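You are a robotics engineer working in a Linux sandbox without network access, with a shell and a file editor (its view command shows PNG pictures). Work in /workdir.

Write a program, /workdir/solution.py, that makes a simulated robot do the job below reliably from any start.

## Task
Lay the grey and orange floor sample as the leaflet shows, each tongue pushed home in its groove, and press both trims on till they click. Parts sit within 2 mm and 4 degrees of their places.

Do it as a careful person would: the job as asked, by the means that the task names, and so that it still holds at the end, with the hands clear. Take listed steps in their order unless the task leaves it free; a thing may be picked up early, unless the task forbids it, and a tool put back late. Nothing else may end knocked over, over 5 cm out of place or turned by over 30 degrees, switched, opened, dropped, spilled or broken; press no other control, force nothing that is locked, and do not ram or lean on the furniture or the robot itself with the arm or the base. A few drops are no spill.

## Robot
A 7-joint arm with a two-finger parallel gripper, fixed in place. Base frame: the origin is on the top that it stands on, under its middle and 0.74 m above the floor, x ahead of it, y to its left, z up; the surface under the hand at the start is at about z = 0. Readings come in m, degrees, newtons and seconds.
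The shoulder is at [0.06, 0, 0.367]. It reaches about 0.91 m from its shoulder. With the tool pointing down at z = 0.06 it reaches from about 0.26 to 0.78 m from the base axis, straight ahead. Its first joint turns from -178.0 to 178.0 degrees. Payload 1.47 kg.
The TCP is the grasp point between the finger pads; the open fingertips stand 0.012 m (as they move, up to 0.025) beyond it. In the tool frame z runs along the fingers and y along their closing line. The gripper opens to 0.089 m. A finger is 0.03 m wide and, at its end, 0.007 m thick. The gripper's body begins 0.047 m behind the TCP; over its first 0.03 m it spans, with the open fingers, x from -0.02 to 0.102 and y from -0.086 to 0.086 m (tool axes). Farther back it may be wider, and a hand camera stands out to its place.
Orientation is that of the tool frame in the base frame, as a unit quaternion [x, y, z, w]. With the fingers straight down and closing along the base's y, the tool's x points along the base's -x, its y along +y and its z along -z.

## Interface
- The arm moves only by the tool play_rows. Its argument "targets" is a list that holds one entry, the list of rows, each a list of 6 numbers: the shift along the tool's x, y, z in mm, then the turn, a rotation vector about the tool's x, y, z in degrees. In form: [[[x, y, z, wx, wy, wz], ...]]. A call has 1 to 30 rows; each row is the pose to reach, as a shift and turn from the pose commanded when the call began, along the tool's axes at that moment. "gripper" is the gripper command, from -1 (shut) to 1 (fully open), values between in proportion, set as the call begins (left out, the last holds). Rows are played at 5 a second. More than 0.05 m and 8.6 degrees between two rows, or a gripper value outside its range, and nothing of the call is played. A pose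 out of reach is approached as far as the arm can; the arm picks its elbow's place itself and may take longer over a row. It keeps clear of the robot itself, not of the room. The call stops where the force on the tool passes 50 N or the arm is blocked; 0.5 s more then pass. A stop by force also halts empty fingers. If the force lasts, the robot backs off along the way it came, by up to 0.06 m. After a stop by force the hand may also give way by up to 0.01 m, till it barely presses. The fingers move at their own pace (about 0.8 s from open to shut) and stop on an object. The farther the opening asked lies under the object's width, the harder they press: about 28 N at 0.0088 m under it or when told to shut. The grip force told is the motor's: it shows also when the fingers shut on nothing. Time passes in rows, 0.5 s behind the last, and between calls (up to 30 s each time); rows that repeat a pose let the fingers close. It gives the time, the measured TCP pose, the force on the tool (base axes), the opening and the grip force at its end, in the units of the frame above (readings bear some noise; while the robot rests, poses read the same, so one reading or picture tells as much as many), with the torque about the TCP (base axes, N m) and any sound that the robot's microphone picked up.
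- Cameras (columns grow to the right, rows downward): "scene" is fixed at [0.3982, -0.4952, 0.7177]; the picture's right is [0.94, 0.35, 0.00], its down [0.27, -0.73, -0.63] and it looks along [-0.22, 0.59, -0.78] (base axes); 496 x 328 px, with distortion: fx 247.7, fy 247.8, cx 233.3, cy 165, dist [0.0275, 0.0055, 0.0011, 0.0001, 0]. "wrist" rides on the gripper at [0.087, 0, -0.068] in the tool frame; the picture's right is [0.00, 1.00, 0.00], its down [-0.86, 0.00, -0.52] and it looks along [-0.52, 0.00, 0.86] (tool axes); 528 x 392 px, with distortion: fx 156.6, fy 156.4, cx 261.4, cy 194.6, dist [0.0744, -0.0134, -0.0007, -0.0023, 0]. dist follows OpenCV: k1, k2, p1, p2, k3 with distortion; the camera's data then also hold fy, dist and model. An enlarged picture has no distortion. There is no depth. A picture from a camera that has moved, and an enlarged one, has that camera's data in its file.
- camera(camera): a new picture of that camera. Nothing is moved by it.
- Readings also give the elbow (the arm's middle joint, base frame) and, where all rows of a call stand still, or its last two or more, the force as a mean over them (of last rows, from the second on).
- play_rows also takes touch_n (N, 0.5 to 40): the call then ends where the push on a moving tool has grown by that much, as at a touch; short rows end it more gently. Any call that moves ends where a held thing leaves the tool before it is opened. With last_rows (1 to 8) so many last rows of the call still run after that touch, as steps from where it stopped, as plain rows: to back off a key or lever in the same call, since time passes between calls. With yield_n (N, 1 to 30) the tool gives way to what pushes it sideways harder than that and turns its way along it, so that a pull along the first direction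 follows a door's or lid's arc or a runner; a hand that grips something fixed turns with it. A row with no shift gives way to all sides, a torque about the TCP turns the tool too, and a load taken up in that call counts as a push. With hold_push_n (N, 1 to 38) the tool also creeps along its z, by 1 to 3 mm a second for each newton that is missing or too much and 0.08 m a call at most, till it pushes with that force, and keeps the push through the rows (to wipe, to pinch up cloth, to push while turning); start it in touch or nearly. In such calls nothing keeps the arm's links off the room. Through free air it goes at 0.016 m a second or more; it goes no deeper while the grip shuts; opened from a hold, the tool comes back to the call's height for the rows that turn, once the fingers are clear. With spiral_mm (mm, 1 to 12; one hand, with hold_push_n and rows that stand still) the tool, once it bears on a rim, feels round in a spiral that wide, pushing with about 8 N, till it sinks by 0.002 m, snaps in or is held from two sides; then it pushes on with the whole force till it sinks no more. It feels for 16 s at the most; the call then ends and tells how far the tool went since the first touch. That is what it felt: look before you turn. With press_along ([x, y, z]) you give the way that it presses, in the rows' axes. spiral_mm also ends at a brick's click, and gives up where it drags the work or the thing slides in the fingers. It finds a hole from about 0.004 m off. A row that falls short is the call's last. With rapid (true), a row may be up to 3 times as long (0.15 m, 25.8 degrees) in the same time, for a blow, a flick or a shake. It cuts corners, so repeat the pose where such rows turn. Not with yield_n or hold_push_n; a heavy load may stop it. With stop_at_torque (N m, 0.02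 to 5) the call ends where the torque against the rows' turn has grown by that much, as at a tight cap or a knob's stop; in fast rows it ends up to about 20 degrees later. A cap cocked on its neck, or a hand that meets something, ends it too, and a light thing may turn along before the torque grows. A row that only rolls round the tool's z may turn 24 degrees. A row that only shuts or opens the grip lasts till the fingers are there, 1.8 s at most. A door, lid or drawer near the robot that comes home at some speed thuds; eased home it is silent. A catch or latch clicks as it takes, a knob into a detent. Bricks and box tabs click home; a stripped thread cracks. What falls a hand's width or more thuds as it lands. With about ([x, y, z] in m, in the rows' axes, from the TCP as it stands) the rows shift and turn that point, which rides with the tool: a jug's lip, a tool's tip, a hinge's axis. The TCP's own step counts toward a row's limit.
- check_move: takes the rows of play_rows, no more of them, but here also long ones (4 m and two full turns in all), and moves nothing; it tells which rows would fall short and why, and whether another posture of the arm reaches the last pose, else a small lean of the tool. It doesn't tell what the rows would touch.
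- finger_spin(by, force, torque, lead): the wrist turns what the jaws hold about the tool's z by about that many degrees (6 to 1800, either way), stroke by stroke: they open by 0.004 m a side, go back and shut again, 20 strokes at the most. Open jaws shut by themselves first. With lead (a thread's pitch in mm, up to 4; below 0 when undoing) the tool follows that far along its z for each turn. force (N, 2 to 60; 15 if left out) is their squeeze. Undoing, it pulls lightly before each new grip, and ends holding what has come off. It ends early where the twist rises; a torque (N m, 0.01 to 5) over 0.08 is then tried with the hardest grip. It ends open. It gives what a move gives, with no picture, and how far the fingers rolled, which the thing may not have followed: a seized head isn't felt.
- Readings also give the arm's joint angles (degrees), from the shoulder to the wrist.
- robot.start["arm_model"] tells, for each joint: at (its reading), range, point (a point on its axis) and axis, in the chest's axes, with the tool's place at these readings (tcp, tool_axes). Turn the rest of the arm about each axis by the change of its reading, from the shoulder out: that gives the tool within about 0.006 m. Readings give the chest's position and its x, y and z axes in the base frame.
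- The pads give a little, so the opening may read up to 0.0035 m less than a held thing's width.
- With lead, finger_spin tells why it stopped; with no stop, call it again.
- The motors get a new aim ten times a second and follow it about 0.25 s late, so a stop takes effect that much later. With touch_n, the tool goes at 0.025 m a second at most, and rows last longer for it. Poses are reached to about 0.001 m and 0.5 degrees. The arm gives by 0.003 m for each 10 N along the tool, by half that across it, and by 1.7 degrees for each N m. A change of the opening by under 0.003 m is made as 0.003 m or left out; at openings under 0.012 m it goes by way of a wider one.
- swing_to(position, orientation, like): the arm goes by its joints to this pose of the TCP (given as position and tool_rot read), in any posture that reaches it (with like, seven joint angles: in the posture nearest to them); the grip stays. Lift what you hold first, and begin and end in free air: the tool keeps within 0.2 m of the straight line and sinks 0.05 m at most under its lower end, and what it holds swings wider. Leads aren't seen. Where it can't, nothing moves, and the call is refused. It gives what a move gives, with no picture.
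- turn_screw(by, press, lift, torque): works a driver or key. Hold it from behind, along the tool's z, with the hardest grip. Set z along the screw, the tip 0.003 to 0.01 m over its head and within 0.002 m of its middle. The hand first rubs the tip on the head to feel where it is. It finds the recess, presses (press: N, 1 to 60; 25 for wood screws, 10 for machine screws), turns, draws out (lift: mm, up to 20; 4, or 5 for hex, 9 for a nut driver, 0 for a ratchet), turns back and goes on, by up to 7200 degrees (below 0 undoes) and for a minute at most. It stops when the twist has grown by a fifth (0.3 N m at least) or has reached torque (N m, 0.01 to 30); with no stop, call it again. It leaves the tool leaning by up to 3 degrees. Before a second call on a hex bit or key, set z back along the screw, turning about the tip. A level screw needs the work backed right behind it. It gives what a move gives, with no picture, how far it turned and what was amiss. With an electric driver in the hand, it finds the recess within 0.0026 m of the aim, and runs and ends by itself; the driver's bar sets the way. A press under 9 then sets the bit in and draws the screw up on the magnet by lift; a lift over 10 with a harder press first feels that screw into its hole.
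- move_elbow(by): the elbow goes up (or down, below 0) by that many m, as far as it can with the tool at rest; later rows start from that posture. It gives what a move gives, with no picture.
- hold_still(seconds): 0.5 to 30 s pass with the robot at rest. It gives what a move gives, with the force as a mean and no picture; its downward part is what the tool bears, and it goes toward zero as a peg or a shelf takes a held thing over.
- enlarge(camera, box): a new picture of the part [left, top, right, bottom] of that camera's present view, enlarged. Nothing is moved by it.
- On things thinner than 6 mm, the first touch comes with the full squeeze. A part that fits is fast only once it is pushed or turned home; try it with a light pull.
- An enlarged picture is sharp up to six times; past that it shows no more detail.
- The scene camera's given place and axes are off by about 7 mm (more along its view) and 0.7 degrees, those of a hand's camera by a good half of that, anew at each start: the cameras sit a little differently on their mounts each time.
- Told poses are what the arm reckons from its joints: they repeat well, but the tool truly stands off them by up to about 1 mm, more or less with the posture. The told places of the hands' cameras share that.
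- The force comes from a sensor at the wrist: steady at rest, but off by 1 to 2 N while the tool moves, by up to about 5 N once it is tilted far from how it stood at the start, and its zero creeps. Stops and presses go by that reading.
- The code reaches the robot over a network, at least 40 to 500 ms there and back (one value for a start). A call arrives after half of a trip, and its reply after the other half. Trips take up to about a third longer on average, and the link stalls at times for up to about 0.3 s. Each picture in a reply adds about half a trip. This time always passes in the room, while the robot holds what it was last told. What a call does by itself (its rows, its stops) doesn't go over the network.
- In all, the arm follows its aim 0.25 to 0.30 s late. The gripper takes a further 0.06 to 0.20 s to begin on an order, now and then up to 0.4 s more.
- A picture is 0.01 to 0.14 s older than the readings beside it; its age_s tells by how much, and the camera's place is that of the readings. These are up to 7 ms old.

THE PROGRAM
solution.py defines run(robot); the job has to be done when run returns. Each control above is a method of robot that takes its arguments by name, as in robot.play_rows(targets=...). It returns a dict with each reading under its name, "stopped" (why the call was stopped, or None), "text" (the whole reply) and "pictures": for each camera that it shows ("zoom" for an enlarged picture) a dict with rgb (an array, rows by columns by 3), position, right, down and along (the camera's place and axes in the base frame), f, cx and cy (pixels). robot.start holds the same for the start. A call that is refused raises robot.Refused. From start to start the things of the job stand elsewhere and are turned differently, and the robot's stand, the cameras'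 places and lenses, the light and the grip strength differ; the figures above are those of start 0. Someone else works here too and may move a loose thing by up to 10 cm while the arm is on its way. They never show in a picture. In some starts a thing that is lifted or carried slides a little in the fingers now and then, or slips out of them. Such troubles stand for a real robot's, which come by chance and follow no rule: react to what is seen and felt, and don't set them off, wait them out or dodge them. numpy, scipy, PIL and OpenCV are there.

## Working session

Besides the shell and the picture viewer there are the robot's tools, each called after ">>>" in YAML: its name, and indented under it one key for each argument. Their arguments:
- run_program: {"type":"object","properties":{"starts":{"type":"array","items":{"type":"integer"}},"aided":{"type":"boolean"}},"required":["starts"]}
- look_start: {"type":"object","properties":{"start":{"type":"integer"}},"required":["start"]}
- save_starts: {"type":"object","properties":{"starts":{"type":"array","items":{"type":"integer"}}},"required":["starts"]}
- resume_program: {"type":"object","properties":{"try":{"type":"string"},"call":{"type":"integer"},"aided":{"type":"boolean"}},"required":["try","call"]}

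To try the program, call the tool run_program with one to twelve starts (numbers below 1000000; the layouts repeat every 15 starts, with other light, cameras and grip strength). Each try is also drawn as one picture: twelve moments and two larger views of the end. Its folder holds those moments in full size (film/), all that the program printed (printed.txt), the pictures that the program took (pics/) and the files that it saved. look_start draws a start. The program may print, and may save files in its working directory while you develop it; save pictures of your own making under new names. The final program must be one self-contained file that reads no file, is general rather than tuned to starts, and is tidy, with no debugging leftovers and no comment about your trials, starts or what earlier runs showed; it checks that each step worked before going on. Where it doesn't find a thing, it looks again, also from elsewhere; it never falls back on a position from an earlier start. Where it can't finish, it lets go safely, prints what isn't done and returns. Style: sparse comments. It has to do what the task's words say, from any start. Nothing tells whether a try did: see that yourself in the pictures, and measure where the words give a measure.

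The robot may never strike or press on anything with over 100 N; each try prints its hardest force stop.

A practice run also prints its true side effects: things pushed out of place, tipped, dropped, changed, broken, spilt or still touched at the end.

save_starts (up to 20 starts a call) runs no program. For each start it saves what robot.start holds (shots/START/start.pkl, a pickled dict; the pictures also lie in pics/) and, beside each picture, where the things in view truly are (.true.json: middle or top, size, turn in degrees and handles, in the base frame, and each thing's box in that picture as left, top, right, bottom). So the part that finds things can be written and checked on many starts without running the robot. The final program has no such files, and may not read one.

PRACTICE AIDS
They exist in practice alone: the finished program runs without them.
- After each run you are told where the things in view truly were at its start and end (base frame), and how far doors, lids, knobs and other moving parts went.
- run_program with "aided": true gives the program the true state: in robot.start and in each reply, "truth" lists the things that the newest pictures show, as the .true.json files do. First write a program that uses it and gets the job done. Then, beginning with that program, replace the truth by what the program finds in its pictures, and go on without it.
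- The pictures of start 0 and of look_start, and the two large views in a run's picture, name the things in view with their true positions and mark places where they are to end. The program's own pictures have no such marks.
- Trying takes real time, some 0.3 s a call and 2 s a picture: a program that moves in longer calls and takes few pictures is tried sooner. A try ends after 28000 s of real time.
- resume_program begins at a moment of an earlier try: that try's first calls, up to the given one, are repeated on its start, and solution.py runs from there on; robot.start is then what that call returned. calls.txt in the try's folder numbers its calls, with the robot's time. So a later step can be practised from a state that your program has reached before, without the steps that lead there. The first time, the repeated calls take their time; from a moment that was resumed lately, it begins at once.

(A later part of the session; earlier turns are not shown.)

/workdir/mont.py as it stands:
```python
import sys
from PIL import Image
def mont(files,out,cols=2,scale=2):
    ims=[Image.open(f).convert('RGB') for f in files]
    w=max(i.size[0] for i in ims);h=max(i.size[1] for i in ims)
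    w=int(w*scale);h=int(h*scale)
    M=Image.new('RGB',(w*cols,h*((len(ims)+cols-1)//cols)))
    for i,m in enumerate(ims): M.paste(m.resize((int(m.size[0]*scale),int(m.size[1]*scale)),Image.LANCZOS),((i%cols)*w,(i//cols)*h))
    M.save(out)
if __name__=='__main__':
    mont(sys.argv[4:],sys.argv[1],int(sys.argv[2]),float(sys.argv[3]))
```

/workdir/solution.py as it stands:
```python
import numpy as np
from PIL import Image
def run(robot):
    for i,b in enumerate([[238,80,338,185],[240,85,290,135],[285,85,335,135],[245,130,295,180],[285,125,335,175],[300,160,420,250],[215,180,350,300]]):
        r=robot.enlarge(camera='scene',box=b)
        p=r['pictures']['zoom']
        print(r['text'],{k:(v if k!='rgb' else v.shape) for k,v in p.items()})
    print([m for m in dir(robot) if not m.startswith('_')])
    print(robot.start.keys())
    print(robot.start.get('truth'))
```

View /workdir/v/a.png

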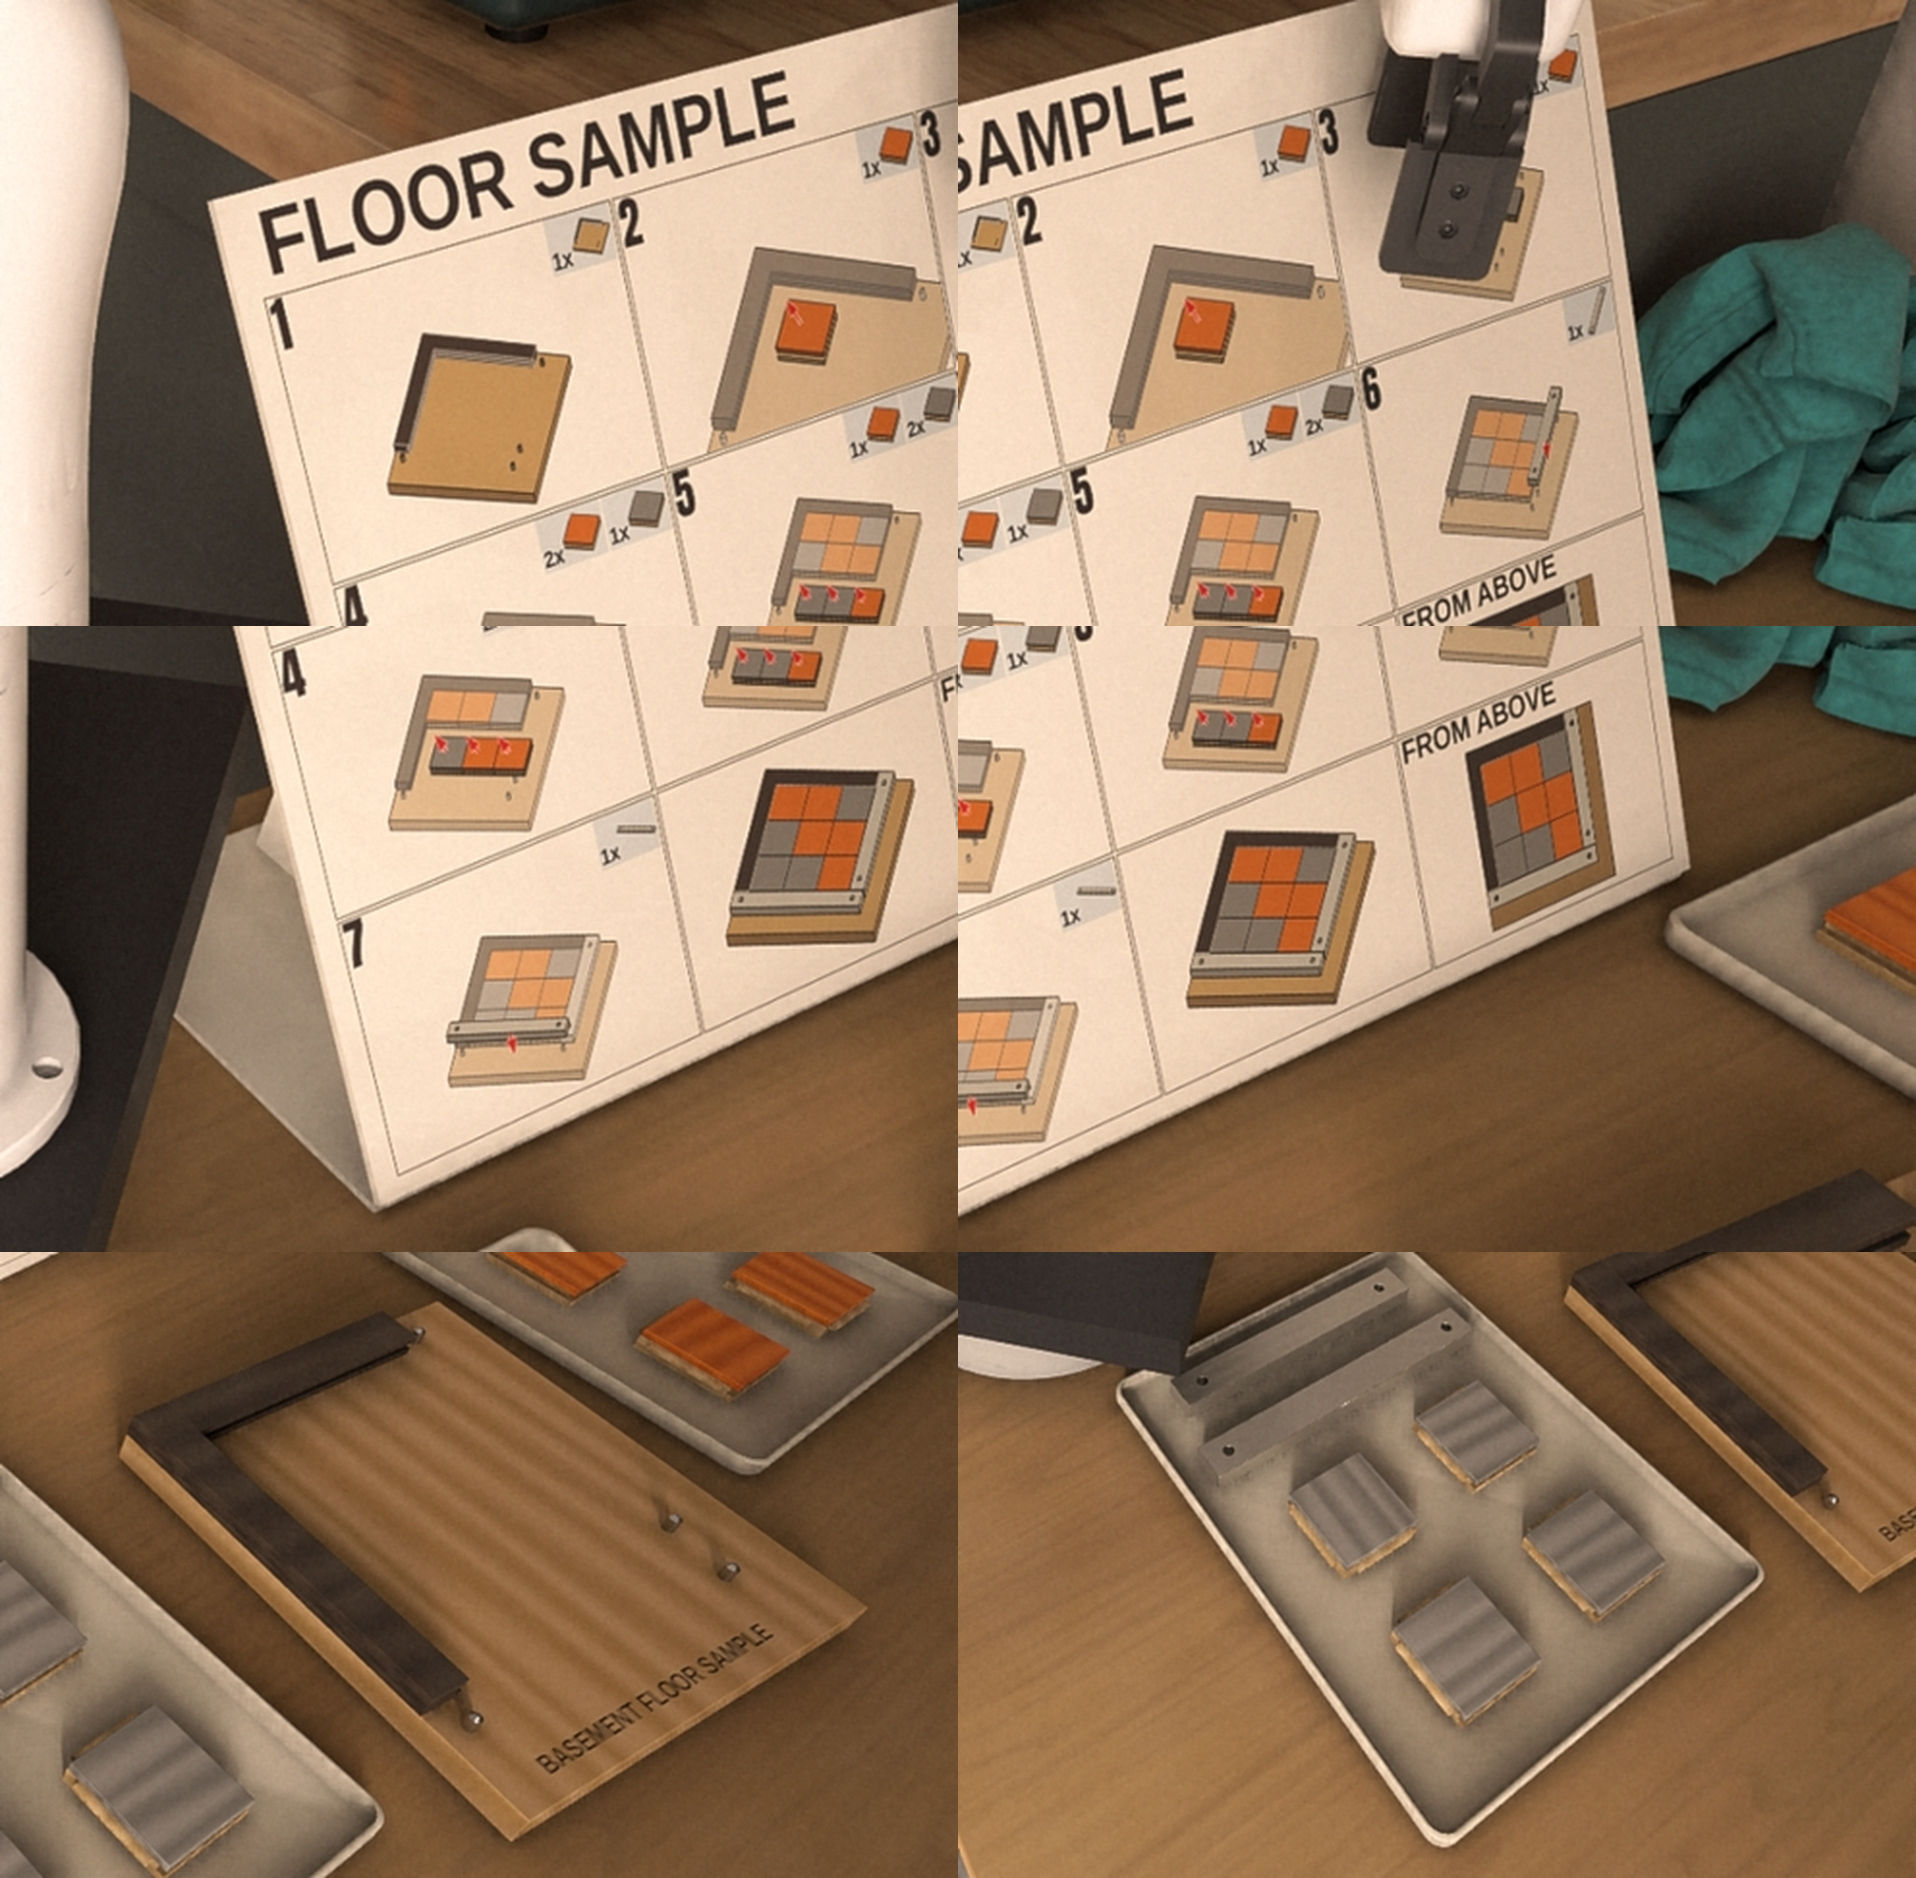

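```bash
cd /workdir; python3 -c "
import json,pickle,numpy as np
for i in range(15):
    d=pickle.load(open(f'shots/{i}/start.pkl','rb'))
    m=d['arm_model']; w=d['pictures']['wrist']; s=d['pictures']['scene']
    print(i,d['chest position'],np.round(d['chest axes'][0],3),m['point'][0],m['point'][1],m['range'][0],'|',w['f'],w['cx'],w['cy'],w['rgb'].shape,np.round(w['position']-d['position'],4),np.round(w['along'],3),s['f'],d['opening'])
"; cat runs/003_start3/printed.txt | tail -n 4 | head -c 1200
```

```text
0 [-0.0002, -0.0, 0.367] [1. 0. 0.] [0.06, 0.0, 0.0] [0.06, 0.0, 0.0] [-175.0, 175.0] | 156.6 261.4 194.6 (392, 528, 3) [-0.0866  0.0003  0.068 ] [ 0.519  0.    -0.855] 247.7 0.0888
1 [-0.0001, 0.0002, 0.3672] [1. 0. 0.] [0.06, 0.0, 0.0] [0.06, 0.0, 0.0] [-175.0, 175.0] | 156.6 261.4 194.6 (392, 528, 3) [-0.0859  0.      0.068 ] [ 0.518  0.001 -0.856] 164.8 0.0888
2 [0.0001, 0.0, 0.367] [1. 0. 0.] [0.06, 0.0, 0.0] [0.06, 0.0, 0.0] [-175.0, 175.0] | 156.6 261.4 194.6 (392, 528, 3) [-0.0864 -0.0002  0.0683] [ 0.518  0.    -0.856] 192.8 0.0887
3 [-0.0001, 0.0, 0.3668] [1. 0. 0.] [0.06, 0.0, 0.0] [0.06, 0.0, 0.0] [-175.0, 175.0] | 156.6 261.4 194.6 (392, 528, 3) [-0.0865 -0.0001  0.0678] [ 0.518  0.001 -0.855] 190.8 0.0889
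4 [-0.0, -0.0001, 0.3668] [ 1. -0.  0.] [0.06, 0.0, 0.0] [0.06, 0.0, 0.0] [-175.0, 175.0] | 156.6 261.4 194.6 (392, 528, 3) [-0.0867 -0.0001  0.0679] [ 0.519  0.    -0.855] 219.3 0.0889
5 [-0.0, 0.0001, 0.3671] [ 1. -0.  0.] [0.06, 0.0, 0.0] [0.06, 0.0, 0.0] [-175.0, 175.0] | 156.6 261.4 194.6 (392, 528, 3) [-0.087  -0.0003  0.0679] [ 0.517  0.002 -0.856] 254.0 0.0887
6 [0.0001, -0.0001, 0.3672] [ 1. -0.  0.] [0.06, 0.0, 0.0] [0.06, 0.0, 0.0] [-175.0, 175.0] | 156.6 261.4 194.6 (392, 528, 3) [-0.0863  0.      0.0681] [ 0.517  0.    -0.856] 208.8 0.0888
7 [0.0001, 0.0001, 0.3669] [ 1. -0.  0.] [0.06, 0.0, 0.0] [0.06, 0.0, 0.0] [-175.0, 175.0] | 156.6 261.4 194.6 (392, 528, 3) [-0.0867 -0.0004  0.0683] [ 0.516 -0.002 -0.857] 252.2 0.0888
8 [0.0002, -0.0, 0.3671] [ 1. -0.  0.] [0.06, 0.0, 0.0] [0.06, 0.0, 0.0] [-175.0, 175.0] | 156.6 261.4 194.6 (392, 528, 3) [-0.0869 -0.0005  0.0683] [ 0.518 -0.    -0.855] 236.5 0.0887
9 [-0.0001, -0.0001, 0.3671] [ 1. -0.  0.] [0.06, 0.0, 0.0] [0.06, 0.0, 0.0] [-175.0, 175.0] | 156.6 261.4 194.6 (392, 528, 3) [-0.0861  0.0002  0.068 ] [ 0.518  0.    -0.856] 215.9 0.0888
10 [0.0, -0.0, 0.3671] [1. 0. 0.] [0.06, 0.0, 0.0] [0.06, 0.0, 0.0] [-175.0, 175.0] | 156.6 261.4 194.6 (392, 528, 3) [-0.087  -0.0004  0.0679] [ 0.517  0.    -0.856] 171.8 0.0888
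11 [-0.0, 0.0001, 0.367] [ 1. -0.  0.] [0.06, 0.0, 0.0] [0.06, 0.0, 0.0] [-175.0, 175.0] | 156.6 261.4 194.6 (392, 528, 3) [-0.0867  0.0003  0.0682] [ 0.516  0.    -0.856] 246.2 0.0888
12 [0.0001, -0.0001, 0.3669] [1. 0. 0.] [0.06, 0.0, 0.0] [0.06, 0.0, 0.0] [-175.0, 175.0] | 156.6 261.4 194.6 (392, 528, 3) [-0.0862  0.      0.0684] [ 0.517 -0.    -0.856] 253.9 0.0889
13 [-0.0001, 0.0, 0.3669] [ 1. -0.  0.] [0.06, 0.0, 0.0] [0.06, 0.0, 0.0] [-175.0, 175.0] | 156.6 261.4 194.6 (392, 528, 3) [-0.0864  0.      0.0682] [ 0.518 -0.002 -0.855] 194.6 0.0888
14 [0.0001, 0.0001, 0.3669] [ 1. -0.  0.] [0.06, 0.0, 0.0] [0.06, 0.0, 0.0] [-175.0, 175.0] | 156.6 261.4 194.6 (392, 528, 3) [-0.0865 -0.0003  0.068 ] [ 0.516 -0.001 -0.856] 164.8 0.0888
2.75 times; it has an f, cx and cy of its own {'position': array([ 0.2187, -0.4941,  0.5586]), 'right': array([0.9737, 0.2278, 0.    ]), 'down': array([ 0.1533, -0.6552, -0.7397]), 'along': array([-0.1685,  0.7203, -0.6729]), 'f': 524.5, 'cx': 114.4, 'cy': -40.6, 'age_s': 0.02, 'rgb': (324, 496, 3)}
['Refused', 'start']
dict_keys(['stopped', 'text', 'clock', 'position', 'tool_rot', 'wrist_force', 'ft_torque', 'opening', 'finger_force', 'joint angles', 'elbow', 'chest position', 'chest axes', 'truth', 'pictures', 'arm_model'])
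[{'name': 'sample board', 'centre': [0.549, 0.031, 0.017], 'size': [0.24, 0.24, 0.034], 'yaw': 40.0, 'tilt': 0, 'foot_top_z': [0.0, 0.034]}, {'name': 'orange floor block', 'centre': [0.714, 0.203, 0.011], 'size': [0.057, 0.057, 0.014], 'yaw': 45.0, 'tilt': 0, 'foot_top_z': [0.004, 0.018]}, {'name': 'orange floor block', 'centre': [0.787, 0.271, 0.011], 'size': [0.057, 0.057, 0.014], 'yaw': 135.0, 'tilt': 0, 'foot_top_z': [0.004, 0.018]}, {'name': 'grey floor block', 'centre': [0.313, -0.225, 0.011], 'size': [0.057, 0.057, 0.014], 'yaw': 46.0, 'tilt': 0, 'foot_top_z': [0.004, 0.018]}, {'name': 'grey floor block', 'centre': [0.383, -0.153, 0.011], 'size': [0.057
```

View /workdir/runs/003_start3/film.png

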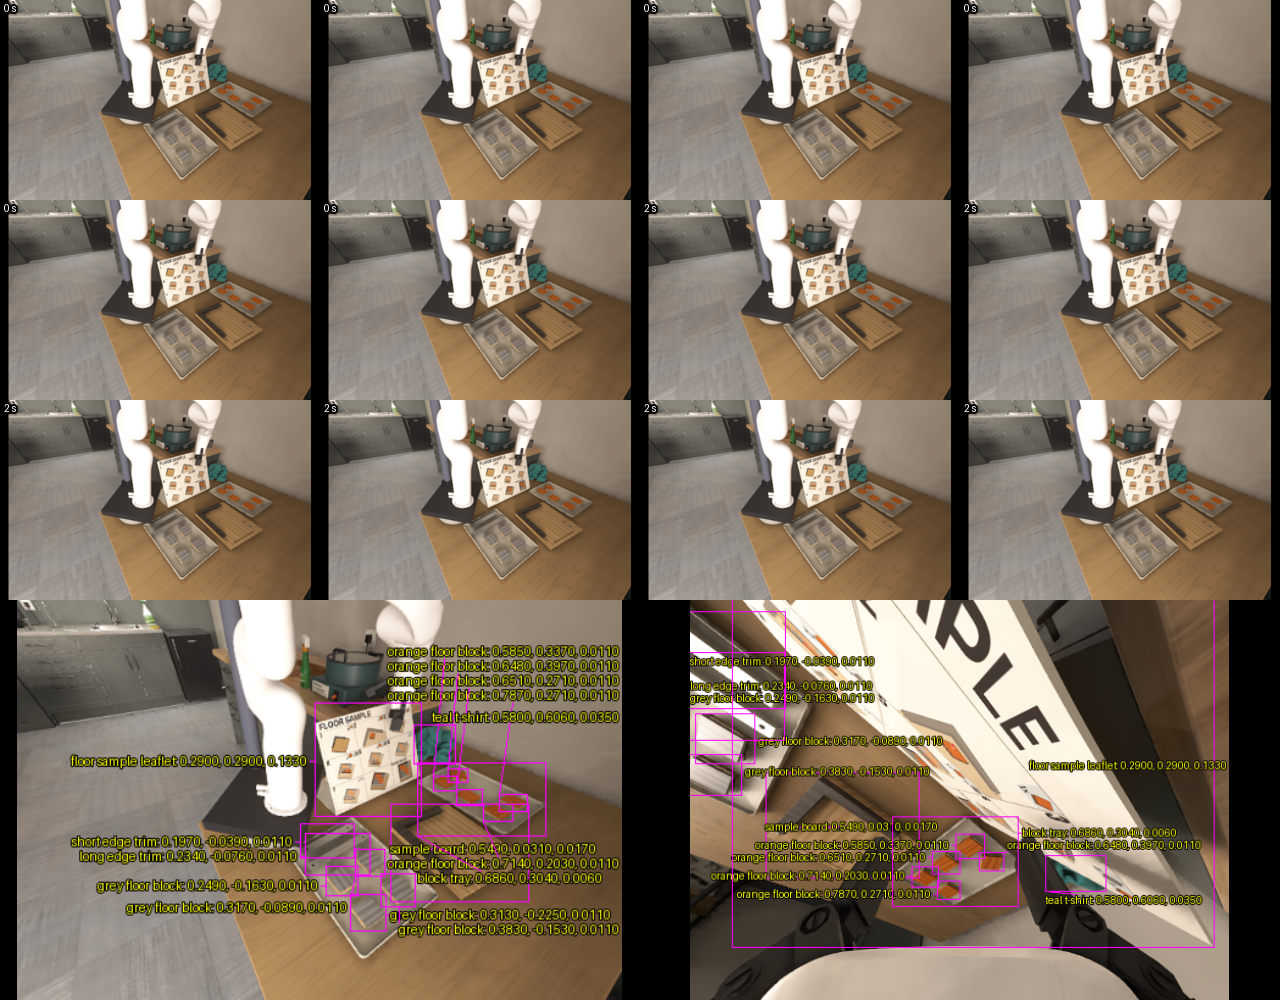

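```bash
cd /workdir; cat > lib0.py <<'E'
import numpy as np, cv2, pickle
from scipy.spatial.transform import Rotation as Rot
def Rz(a):
    a=np.radians(a);c,s=np.cos(a),np.sin(a)
    return np.array([[c,-s,0],[s,c,0],[0,0,1.]])
def down(yaw):
    # tool x along heading yaw
    return Rz(yaw)@np.diag([1.,-1,-1])
class Arm:
    def __init__(s,robot):
        s.r=robot; s.take(robot.start); s.sync(); s.log=[]
    def take(s,r):
        s.last=r; s.p=np.array(r['position']); s.R=Rot.from_quat(r['tool_rot']).as_matrix(); return r
    def sync(s): s.cp,s.cR=s.p.copy(),s.R.copy()
    def rows(s,p,R,step=0.04,ang=8):
        d=s.cR.T@(np.array(p)-s.cp)*1000; w=Rot.from_matrix(s.cR.T@R).as_rotvec(degrees=True)
        n=int(max(1,np.ceil(np.linalg.norm(d)/1000/step),np.ceil(np.linalg.norm(w)/ang)))
        return [list(np.r_[d,w]*k/n) for k in range(1,n+1)]
    def move(s,p,R=None,step=0.04,hold=0,**kw):
        R=s.cR if R is None else R
        while True:
            rows=s.rows(p,R,step)
            more=len(rows)+hold>30
            rows=rows[:25] if more else rows+[rows[-1]]*hold
            r=s.take(s.r.play_rows(targets=[[list(map(float,x)) for x in rows]],**kw))
            if r['stopped']: s.sync(); print('stopped',r['stopped']); return r
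            s.cp=s.cp+s.cR@np.array(rows[-1][:3])/1000; s.cR=s.cR@Rot.from_rotvec(rows[-1][3:],degrees=True).as_matrix()
            if not more: return r
    def cam(s):
        return s.p+s.R@np.array([.087,0,-.068])
    def zoom(s,pts,tag='',cam='wrist'):
        pic=s.wrist()
        X=np.array(pts)-pic['position']; M=np.array([pic['right'],pic['down'],pic['along']])
        uv,_=cv2.projectPoints(X@M.T,np.zeros(3),np.zeros(3),np.array([[pic['f'],0,pic['cx']],[0,pic['fy'],pic['cy']],[0,0,1]]),np.array(pic['dist']))
        uv=uv[:,0]; b=[max(0,uv[:,0].min()),max(0,uv[:,1].min()),min(527,uv[:,0].max()),min(391,uv[:,1].max())]
        r=s.r.enlarge(camera='wrist',box=[int(x) for x in b]); z=r['pictures']['zoom']
        s.log.append(dict(tag=tag,pic=z,p=s.p,R=s.R,truth=r.get('truth')))
        return z
    def wrist(s):
        w=dict(s.r.start['pictures']['wrist']); R0=Rot.from_quat(s.r.start['tool_rot']).as_matrix(); p0=np.array(s.r.start['position'])
        w['position']=s.p+s.R@R0.T@(w['position']-p0)
        for k in('right','down','along'): w[k]=s.R@R0.T@w[k]
        return w
    def dump(s): pickle.dump(s.log,open('log.pkl','wb'))
def sq(c,h): return [np.array(c)+[a*h,b*h,0] for a in(-1,1) for b in(-1,1)]
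E
cat > e.py <<'E'
def run(robot):
    a=Arm(robot)
    T=robot.start['truth']
    B=[t for t in T if t['name']=='sample board'][0]
    c=np.array(B['centre']); y=B['yaw']
    def over(pt,yaw,h):
        R=down(yaw); p=np.array([pt[0],pt[1],h])-R@np.array([.087,0,-.068])
        return a.move(p,R)
    r=over(c,y+90,0.30); print(r['text'],r['pictures'].keys())
    a.zoom([c+Rz(y)@[i*.125,j*.125,0] for i in(-1,1) for j in(-1,1)],'board')
    for i,j in[(-.09,.09),(.09,.09),(.08,-.08),(-.09,-.09)]:
        q=c+Rz(y)@[i,j,0]
        over(q,y+90,0.17); a.zoom(sq(q,.04),'corner')
    q=c+Rz(y)@[0,0,0]
    over(q,y+90,0.13)
    a.zoom(sq(c+Rz(y)@[-.095,-.06,0],.025),'f1')
    a.zoom(sq(c+Rz(y)@[.07,-.08,0],.025),'f1')
    over(q,y+180,0.13)
    a.zoom(sq(c+Rz(y)@[.07,.09,0],.025),'f1')
    a.zoom(sq(c+Rz(y)@[-.095,.09,0],.025),'f1')
    a.move(a.cp+[0,0,.1])
    b=[t for t in T if t['name']=='orange floor block'][2]
    q=np.array(b['centre']); print(b)
    over(q,135,0.2);over(q,135,0.14); a.zoom(sq(q,.035),'block')
    for d in [(.09,0,0),(0,.09,0),(-.09,0,0),(0,-.09,0)]:
        over(q+d,135,0.14); a.zoom(sq(q,.04),'block')
    a.dump()
E
cat lib0.py e.py > solution.py
```

```text
(no output)
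```

>>> run_program:
  starts: [0]
  aided: true

```text
start 0: the program ran to its end; ended at 37 s after 28 calls; force stops 0; side effects: none; picture: runs/004_start0/film.png
truly, at the start (base frame, m): sample board middle [0.398, 0.088, 0.017], turned 48.0 degrees; orange floor block middle [0.241, -0.097, 0.011], turned -135.0 degrees; orange floor block middle [0.168, -0.165, 0.011], turned -45.0 degrees; grey floor block middle [0.651, 0.314, 0.011], turned -135.0 degrees; grey floor block middle [0.58, 0.243, 0.011], turned -135.0 degrees; orange floor block middle [0.304, -0.165, 0.011], turned 135.0 degrees; orange floor block middle [0.299, -0.33, 0.011], turned 23.0 degrees; grey floor block middle [0.714, 0.25, 0.011], turned -45.0 degrees; grey floor block middle [0.646, 0.177, 0.011], turned -135.0 degrees; orange floor block middle [0.37, -0.231, 0.011], turned 135.0 degrees; long edge trim middle [0.728, 0.163, 0.011], turned -135.0 degrees; short edge trim middle [0.765, 0.126, 0.011], turned -45.0 degrees
truly, at the end (base frame, m): sample board middle [0.398, 0.088, 0.017], turned 48.0 degrees; grey floor block middle [0.651, 0.314, 0.011], turned -135.0 degrees; grey floor block middle [0.58, 0.243, 0.011], turned -135.0 degrees; orange floor block middle [0.304, -0.165, 0.011], turned 135.0 degrees; orange floor block middle [0.299, -0.33, 0.011], turned 23.0 degrees; grey floor block middle [0.714, 0.25, 0.011], turned -45.0 degrees; grey floor block middle [0.646, 0.177, 0.011], turned -135.0 degrees; orange floor block middle [0.37, -0.231, 0.011], turned 135.0 degrees; long edge trim middle [0.728, 0.163, 0.011], turned -135.0 degrees; short edge trim middle [0.765, 0.126, 0.011], turned -45.0 degrees; block tray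 middle [0.269, -0.198, 0.006], turned -135.0 degrees; teal t-shirt middle [0.375, -0.5, 0.035], its own corners (two of the hem, then the upper outer ends) [[0.35, -0.56, 0.001], [0.352, -0.491, 0.001], [0.457, -0.433, 0.001], [0.42, -0.511, 0.001]], the middle of its top edge [0.401, -0.504, 0.077], 17% lying open; floor sample leaflet middle [0.669, -0.183, 0.133], turned -135.0 degrees
clock: 2.7
position: [0.462, 0.0309, 0.2318]
tool_rot: [0.359, 0.933, 0.001, 0.0]
wrist_force: [0.4, 0.3, 0.4]
ft_torque: [-0.05, 0.06, 0.0]
opening: 0.0888
finger_force: 0.1
joint angles: [46.7, -6.3, -42.1, 139.1, -5.8, 45.6, -129.1]
elbow: [0.0901, -0.0201, 0.6629]
joints allow a turn about the tool's z of: [300.0, -80.0]
chest position: [-0.0002, -0.0, 0.367]
chest axes: [[1.0, 0.0, 0.0], [0.0, 1.0, 0.0], [0.0, 0.0, 1.0]] dict_keys([])
{'name': 'orange floor block', 'centre': [0.304, -0.165, 0.011], 'size': [0.057, 0.057, 0.014], 'yaw': 135.0, 'tilt': 0, 'foot_top_z': [0.004, 0.018]}
```

```bash
cd /workdir; ls runs/004_start0 runs/004_start0/pics | tr '\n' ' '; python3 mont.py v/a.png 3 1.25 $(ls runs/004_start0/pics/*zoom.png | head -9);  python3 mont.py v/b.png 3 1.25 $(ls runs/004_start0/pics/*zoom.png | tail -5)
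```

```text
runs/004_start0: calls.txt film film.png log.pkl pics printed.txt solution.py  runs/004_start0/pics: 000_scene.json 000_scene.png 000_wrist.json 000_wrist.png 002_zoom.json 002_zoom.png 005_zoom.json 005_zoom.png 007_zoom.json 007_zoom.png 009_zoom.json 009_zoom.png 012_zoom.json 012_zoom.png 014_zoom.json 014_zoom.png 015_zoom.json 015_zoom.png 018_zoom.json 018_zoom.png 019_zoom.json 019_zoom.png 025_zoom.json 025_zoom.png 027_zoom.json 027_zoom.png 029_zoom.json 029_zoom.png 032_zoom.json 032_zoom.png 034_zoom.json 034_zoom.png 
```

View /workdir/v/a.png

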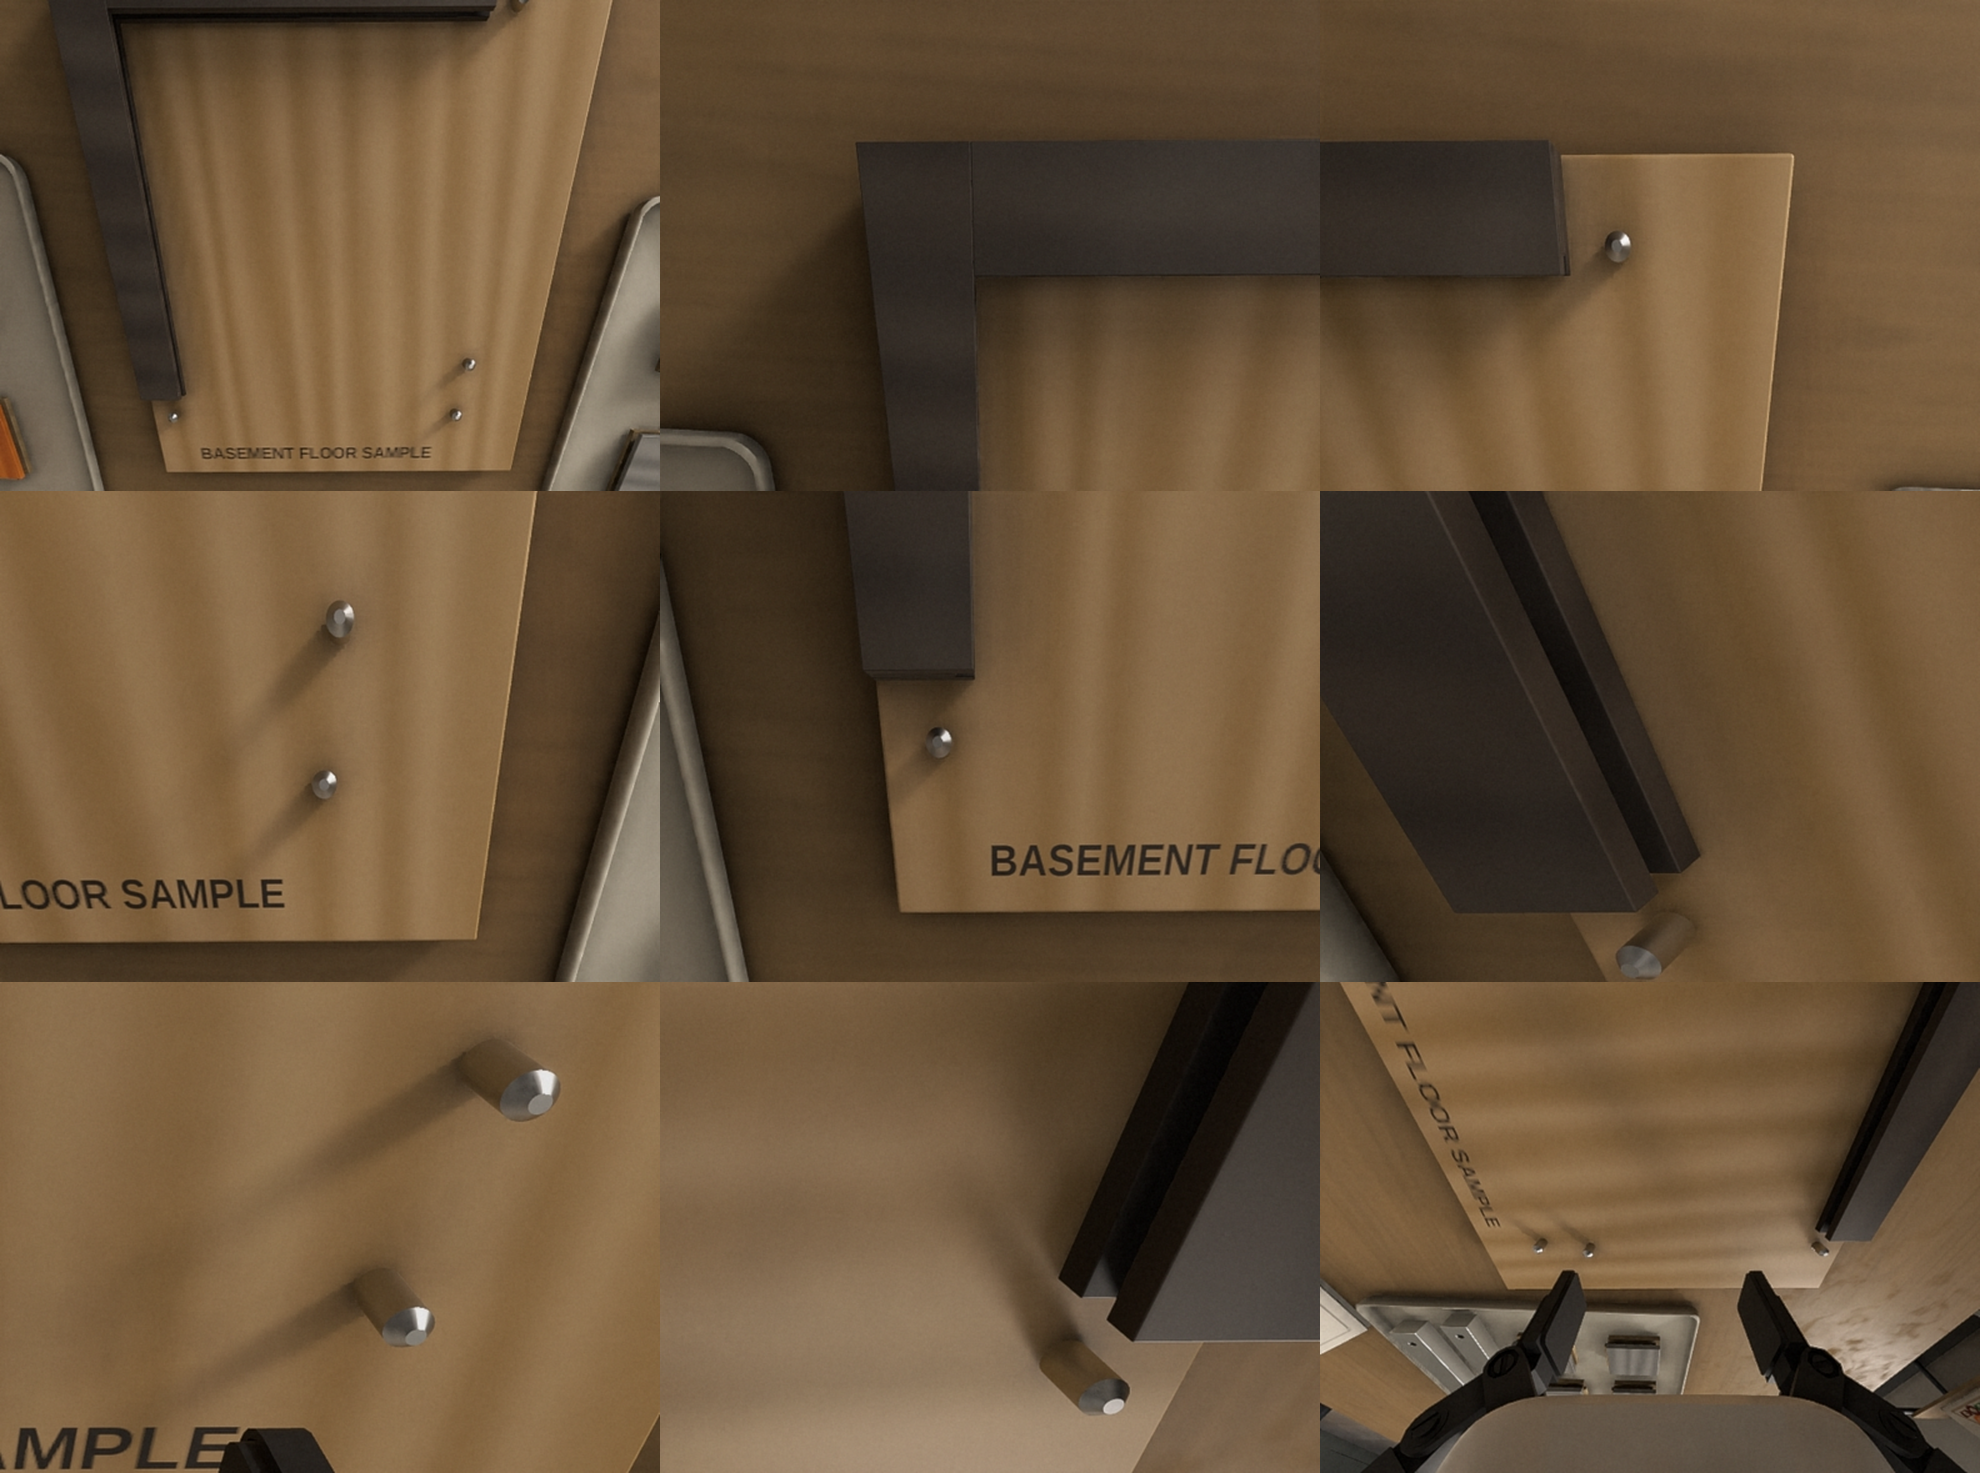

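View /workdir/v/b.png

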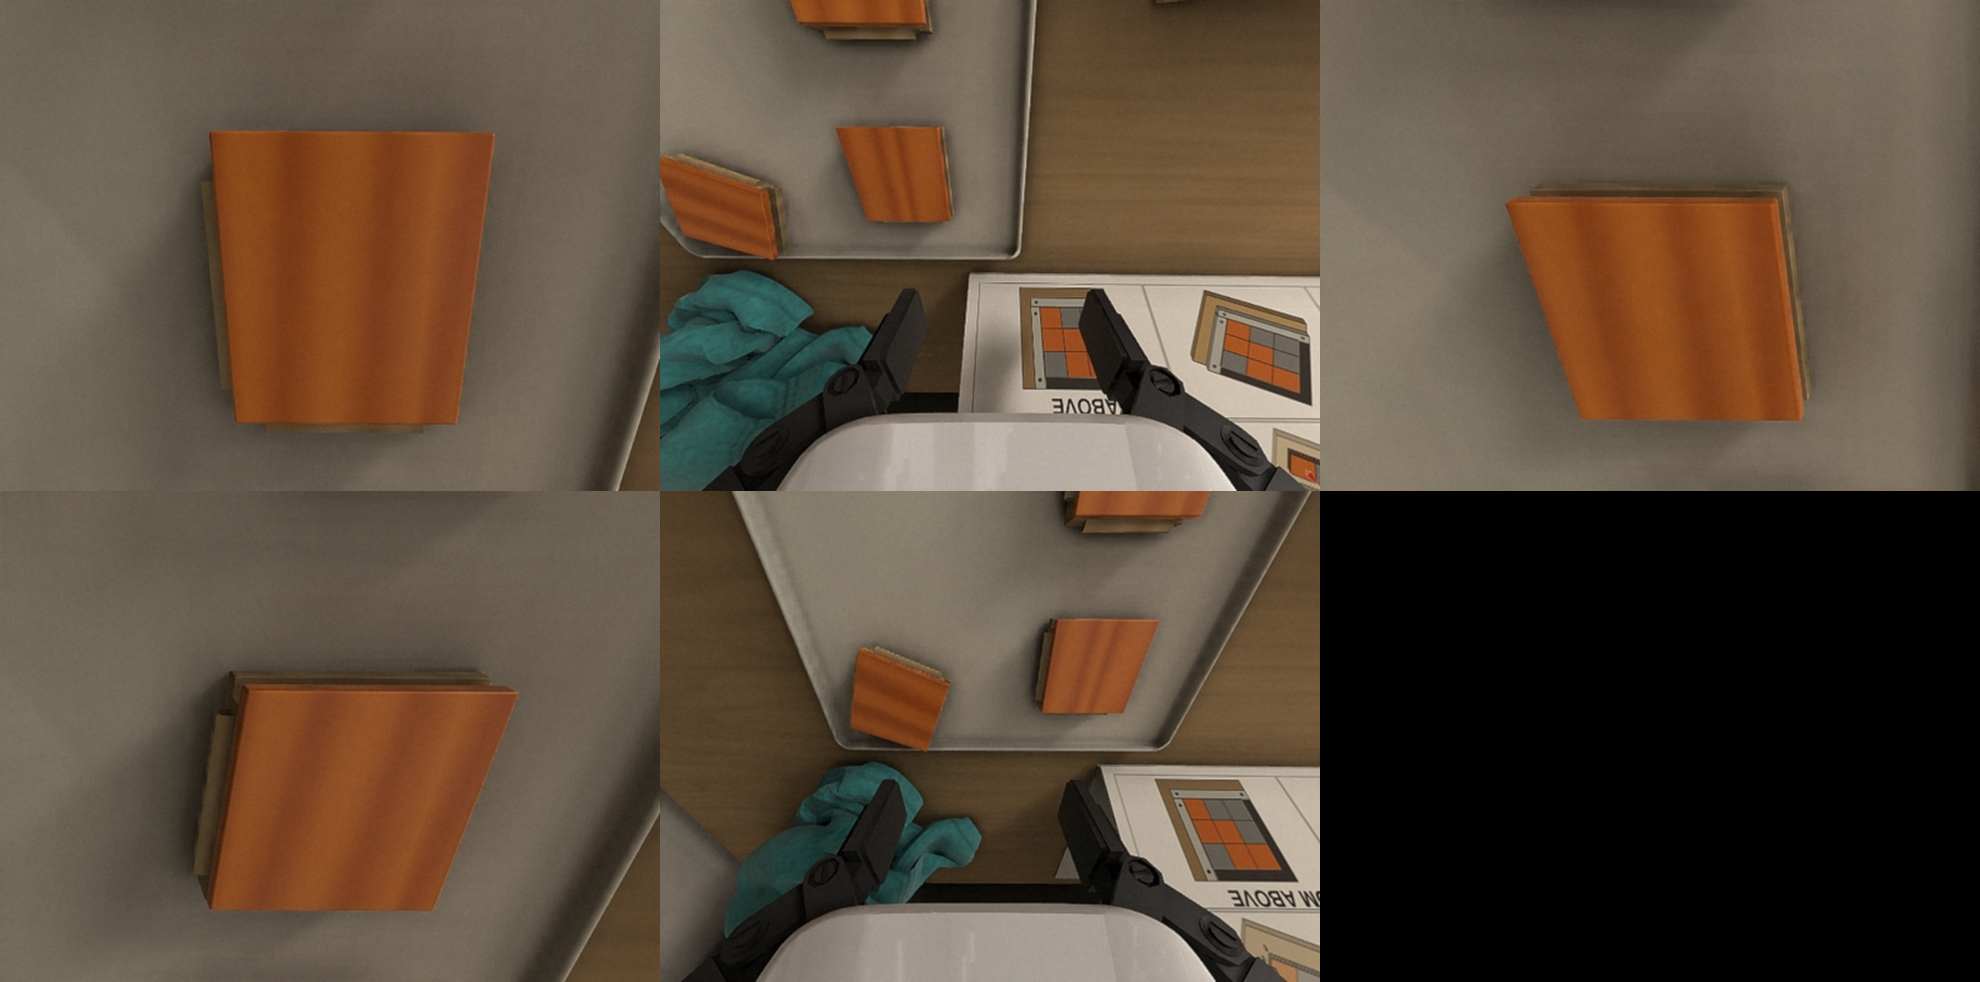

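```bash
cd /workdir; cat > vis.py <<'E'
import numpy as np, cv2, pickle
from lib0 import Rz
def proj(pic,X):
    M=np.array([pic['right'],pic['down'],pic['along']]); Y=(np.asarray(X)-pic['position'])@M.T
    x,y=Y[...,0]/Y[...,2],Y[...,1]/Y[...,2]
    if 'dist' in pic:
        k1,k2,p1,p2,k3=pic['dist']; r=x*x+y*y; g=1+k1*r+k2*r*r+k3*r**3
        x,y=x*g+2*p1*x*y+p2*(r+2*x*x),y*g+p1*(r+2*y*y)+2*p2*x*y
    return np.stack([pic['f']*x+pic['cx'],pic.get('fy',pic['f'])*y+pic['cy']],-1)
def ortho(pic,c,yaw,z,half,res,grid=None,off=(0,0)):
    n=int(round(2*half/res)); t=(np.arange(n)-(n-1)/2)*res
    u,v=np.meshgrid(t+off[0],-t+off[1])
    X=np.stack([u,v,0*u],-1)@Rz(yaw).T+[c[0],c[1],z]
    uv=proj(pic,X).astype(np.float32)
    im=cv2.remap(np.ascontiguousarray(pic['rgb']),uv[...,0],uv[...,1],cv2.INTER_CUBIC)
    if grid:
        for ax in (0,1):
            for g in np.arange(np.ceil((off[ax]-half)/grid),(off[ax]+half)/grid):
                k=int(round((n-1)/2+(g*grid-off[ax])/res*(1 if ax==0 else -1)))
                if 0<=k<n:
                    if ax==0: im[::6,k]=(0,255,255); cv2.putText(im,'%d'%round(g*grid*1000),(k+2,12),0,.4,(255,255,0))
                    else: im[k,::6]=(0,255,255); cv2.putText(im,'%d'%round(g*grid*1000),(2,k-2),0,.4,(255,255,0))
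    return im
def save(ims,out,cols):
    h=max(i.shape[0] for i in ims);w=max(i.shape[1] for i in ims)
    M=np.zeros((h*((len(ims)+cols-1)//cols),w*cols,3),np.uint8)
    for k,i in enumerate(ims):
        if i.ndim==2: i=np.dstack([i]*3)
        M[k//cols*h:k//cols*h+i.shape[0],k%cols*w:k%cols*w+i.shape[1]]=i
    cv2.imwrite(out,M[...,::-1])
E
python3 -c "
from vis import *
L=pickle.load(open('runs/004_start0/log.pkl','rb'))
c=[.398,.088]
ims=[ortho(L[k]['pic'],c,48,0.032,.05,.00016,.01,o) for k,o in zip([1,2,3,4],[(-.09,.09),(.09,.09),(.08,-.08),(-.09,-.09)])]
ims.append(ortho(L[9]['pic'],[.304,-.165],135,0.018,.04,.000128,.01))
ims.append(ortho(L[0]['pic'],c,48,0.02,.13,.000416,.02))
save(ims,'v/a.png',3)
for l in L: print(l['pic']['f'],l['pic']['position'],l['p'])
"
```

```text
353.4 [0.3975 0.0886 0.2999] [0.462  0.0309 0.2318]
413.4 [0.2719 0.0811 0.17  ] [0.3365 0.023  0.1021]
413.4 [0.3918 0.2152 0.1706] [0.4573 0.1573 0.1025]
410.6 [0.512  0.093  0.1703] [0.5763 0.0355 0.1027]
410.6 [ 0.4054 -0.0396  0.1702] [ 0.4695 -0.0978  0.102 ]
758.8 [0.3987 0.088  0.1307] [0.4636 0.0293 0.0617]
896.1 [0.3987 0.0878 0.1308] [0.4636 0.0293 0.0617]
842.4 [0.3976 0.0886 0.1299] [0.456  0.1526 0.0622]
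169.2 [0.3976 0.0886 0.1299] [0.456  0.1526 0.0622]
405.4 [ 0.3038 -0.1656  0.1397] [ 0.3655 -0.227   0.0714]
169.7 [ 0.394  -0.1653  0.1402] [ 0.4561 -0.2264  0.0722]
508.8 [ 0.3048 -0.0765  0.1395] [ 0.3667 -0.1375  0.0717]
520.4 [ 0.214  -0.1657  0.1399] [ 0.2752 -0.2272  0.0721]
169.2 [ 0.3043 -0.2555  0.1401] [ 0.3664 -0.3167  0.0721]
```

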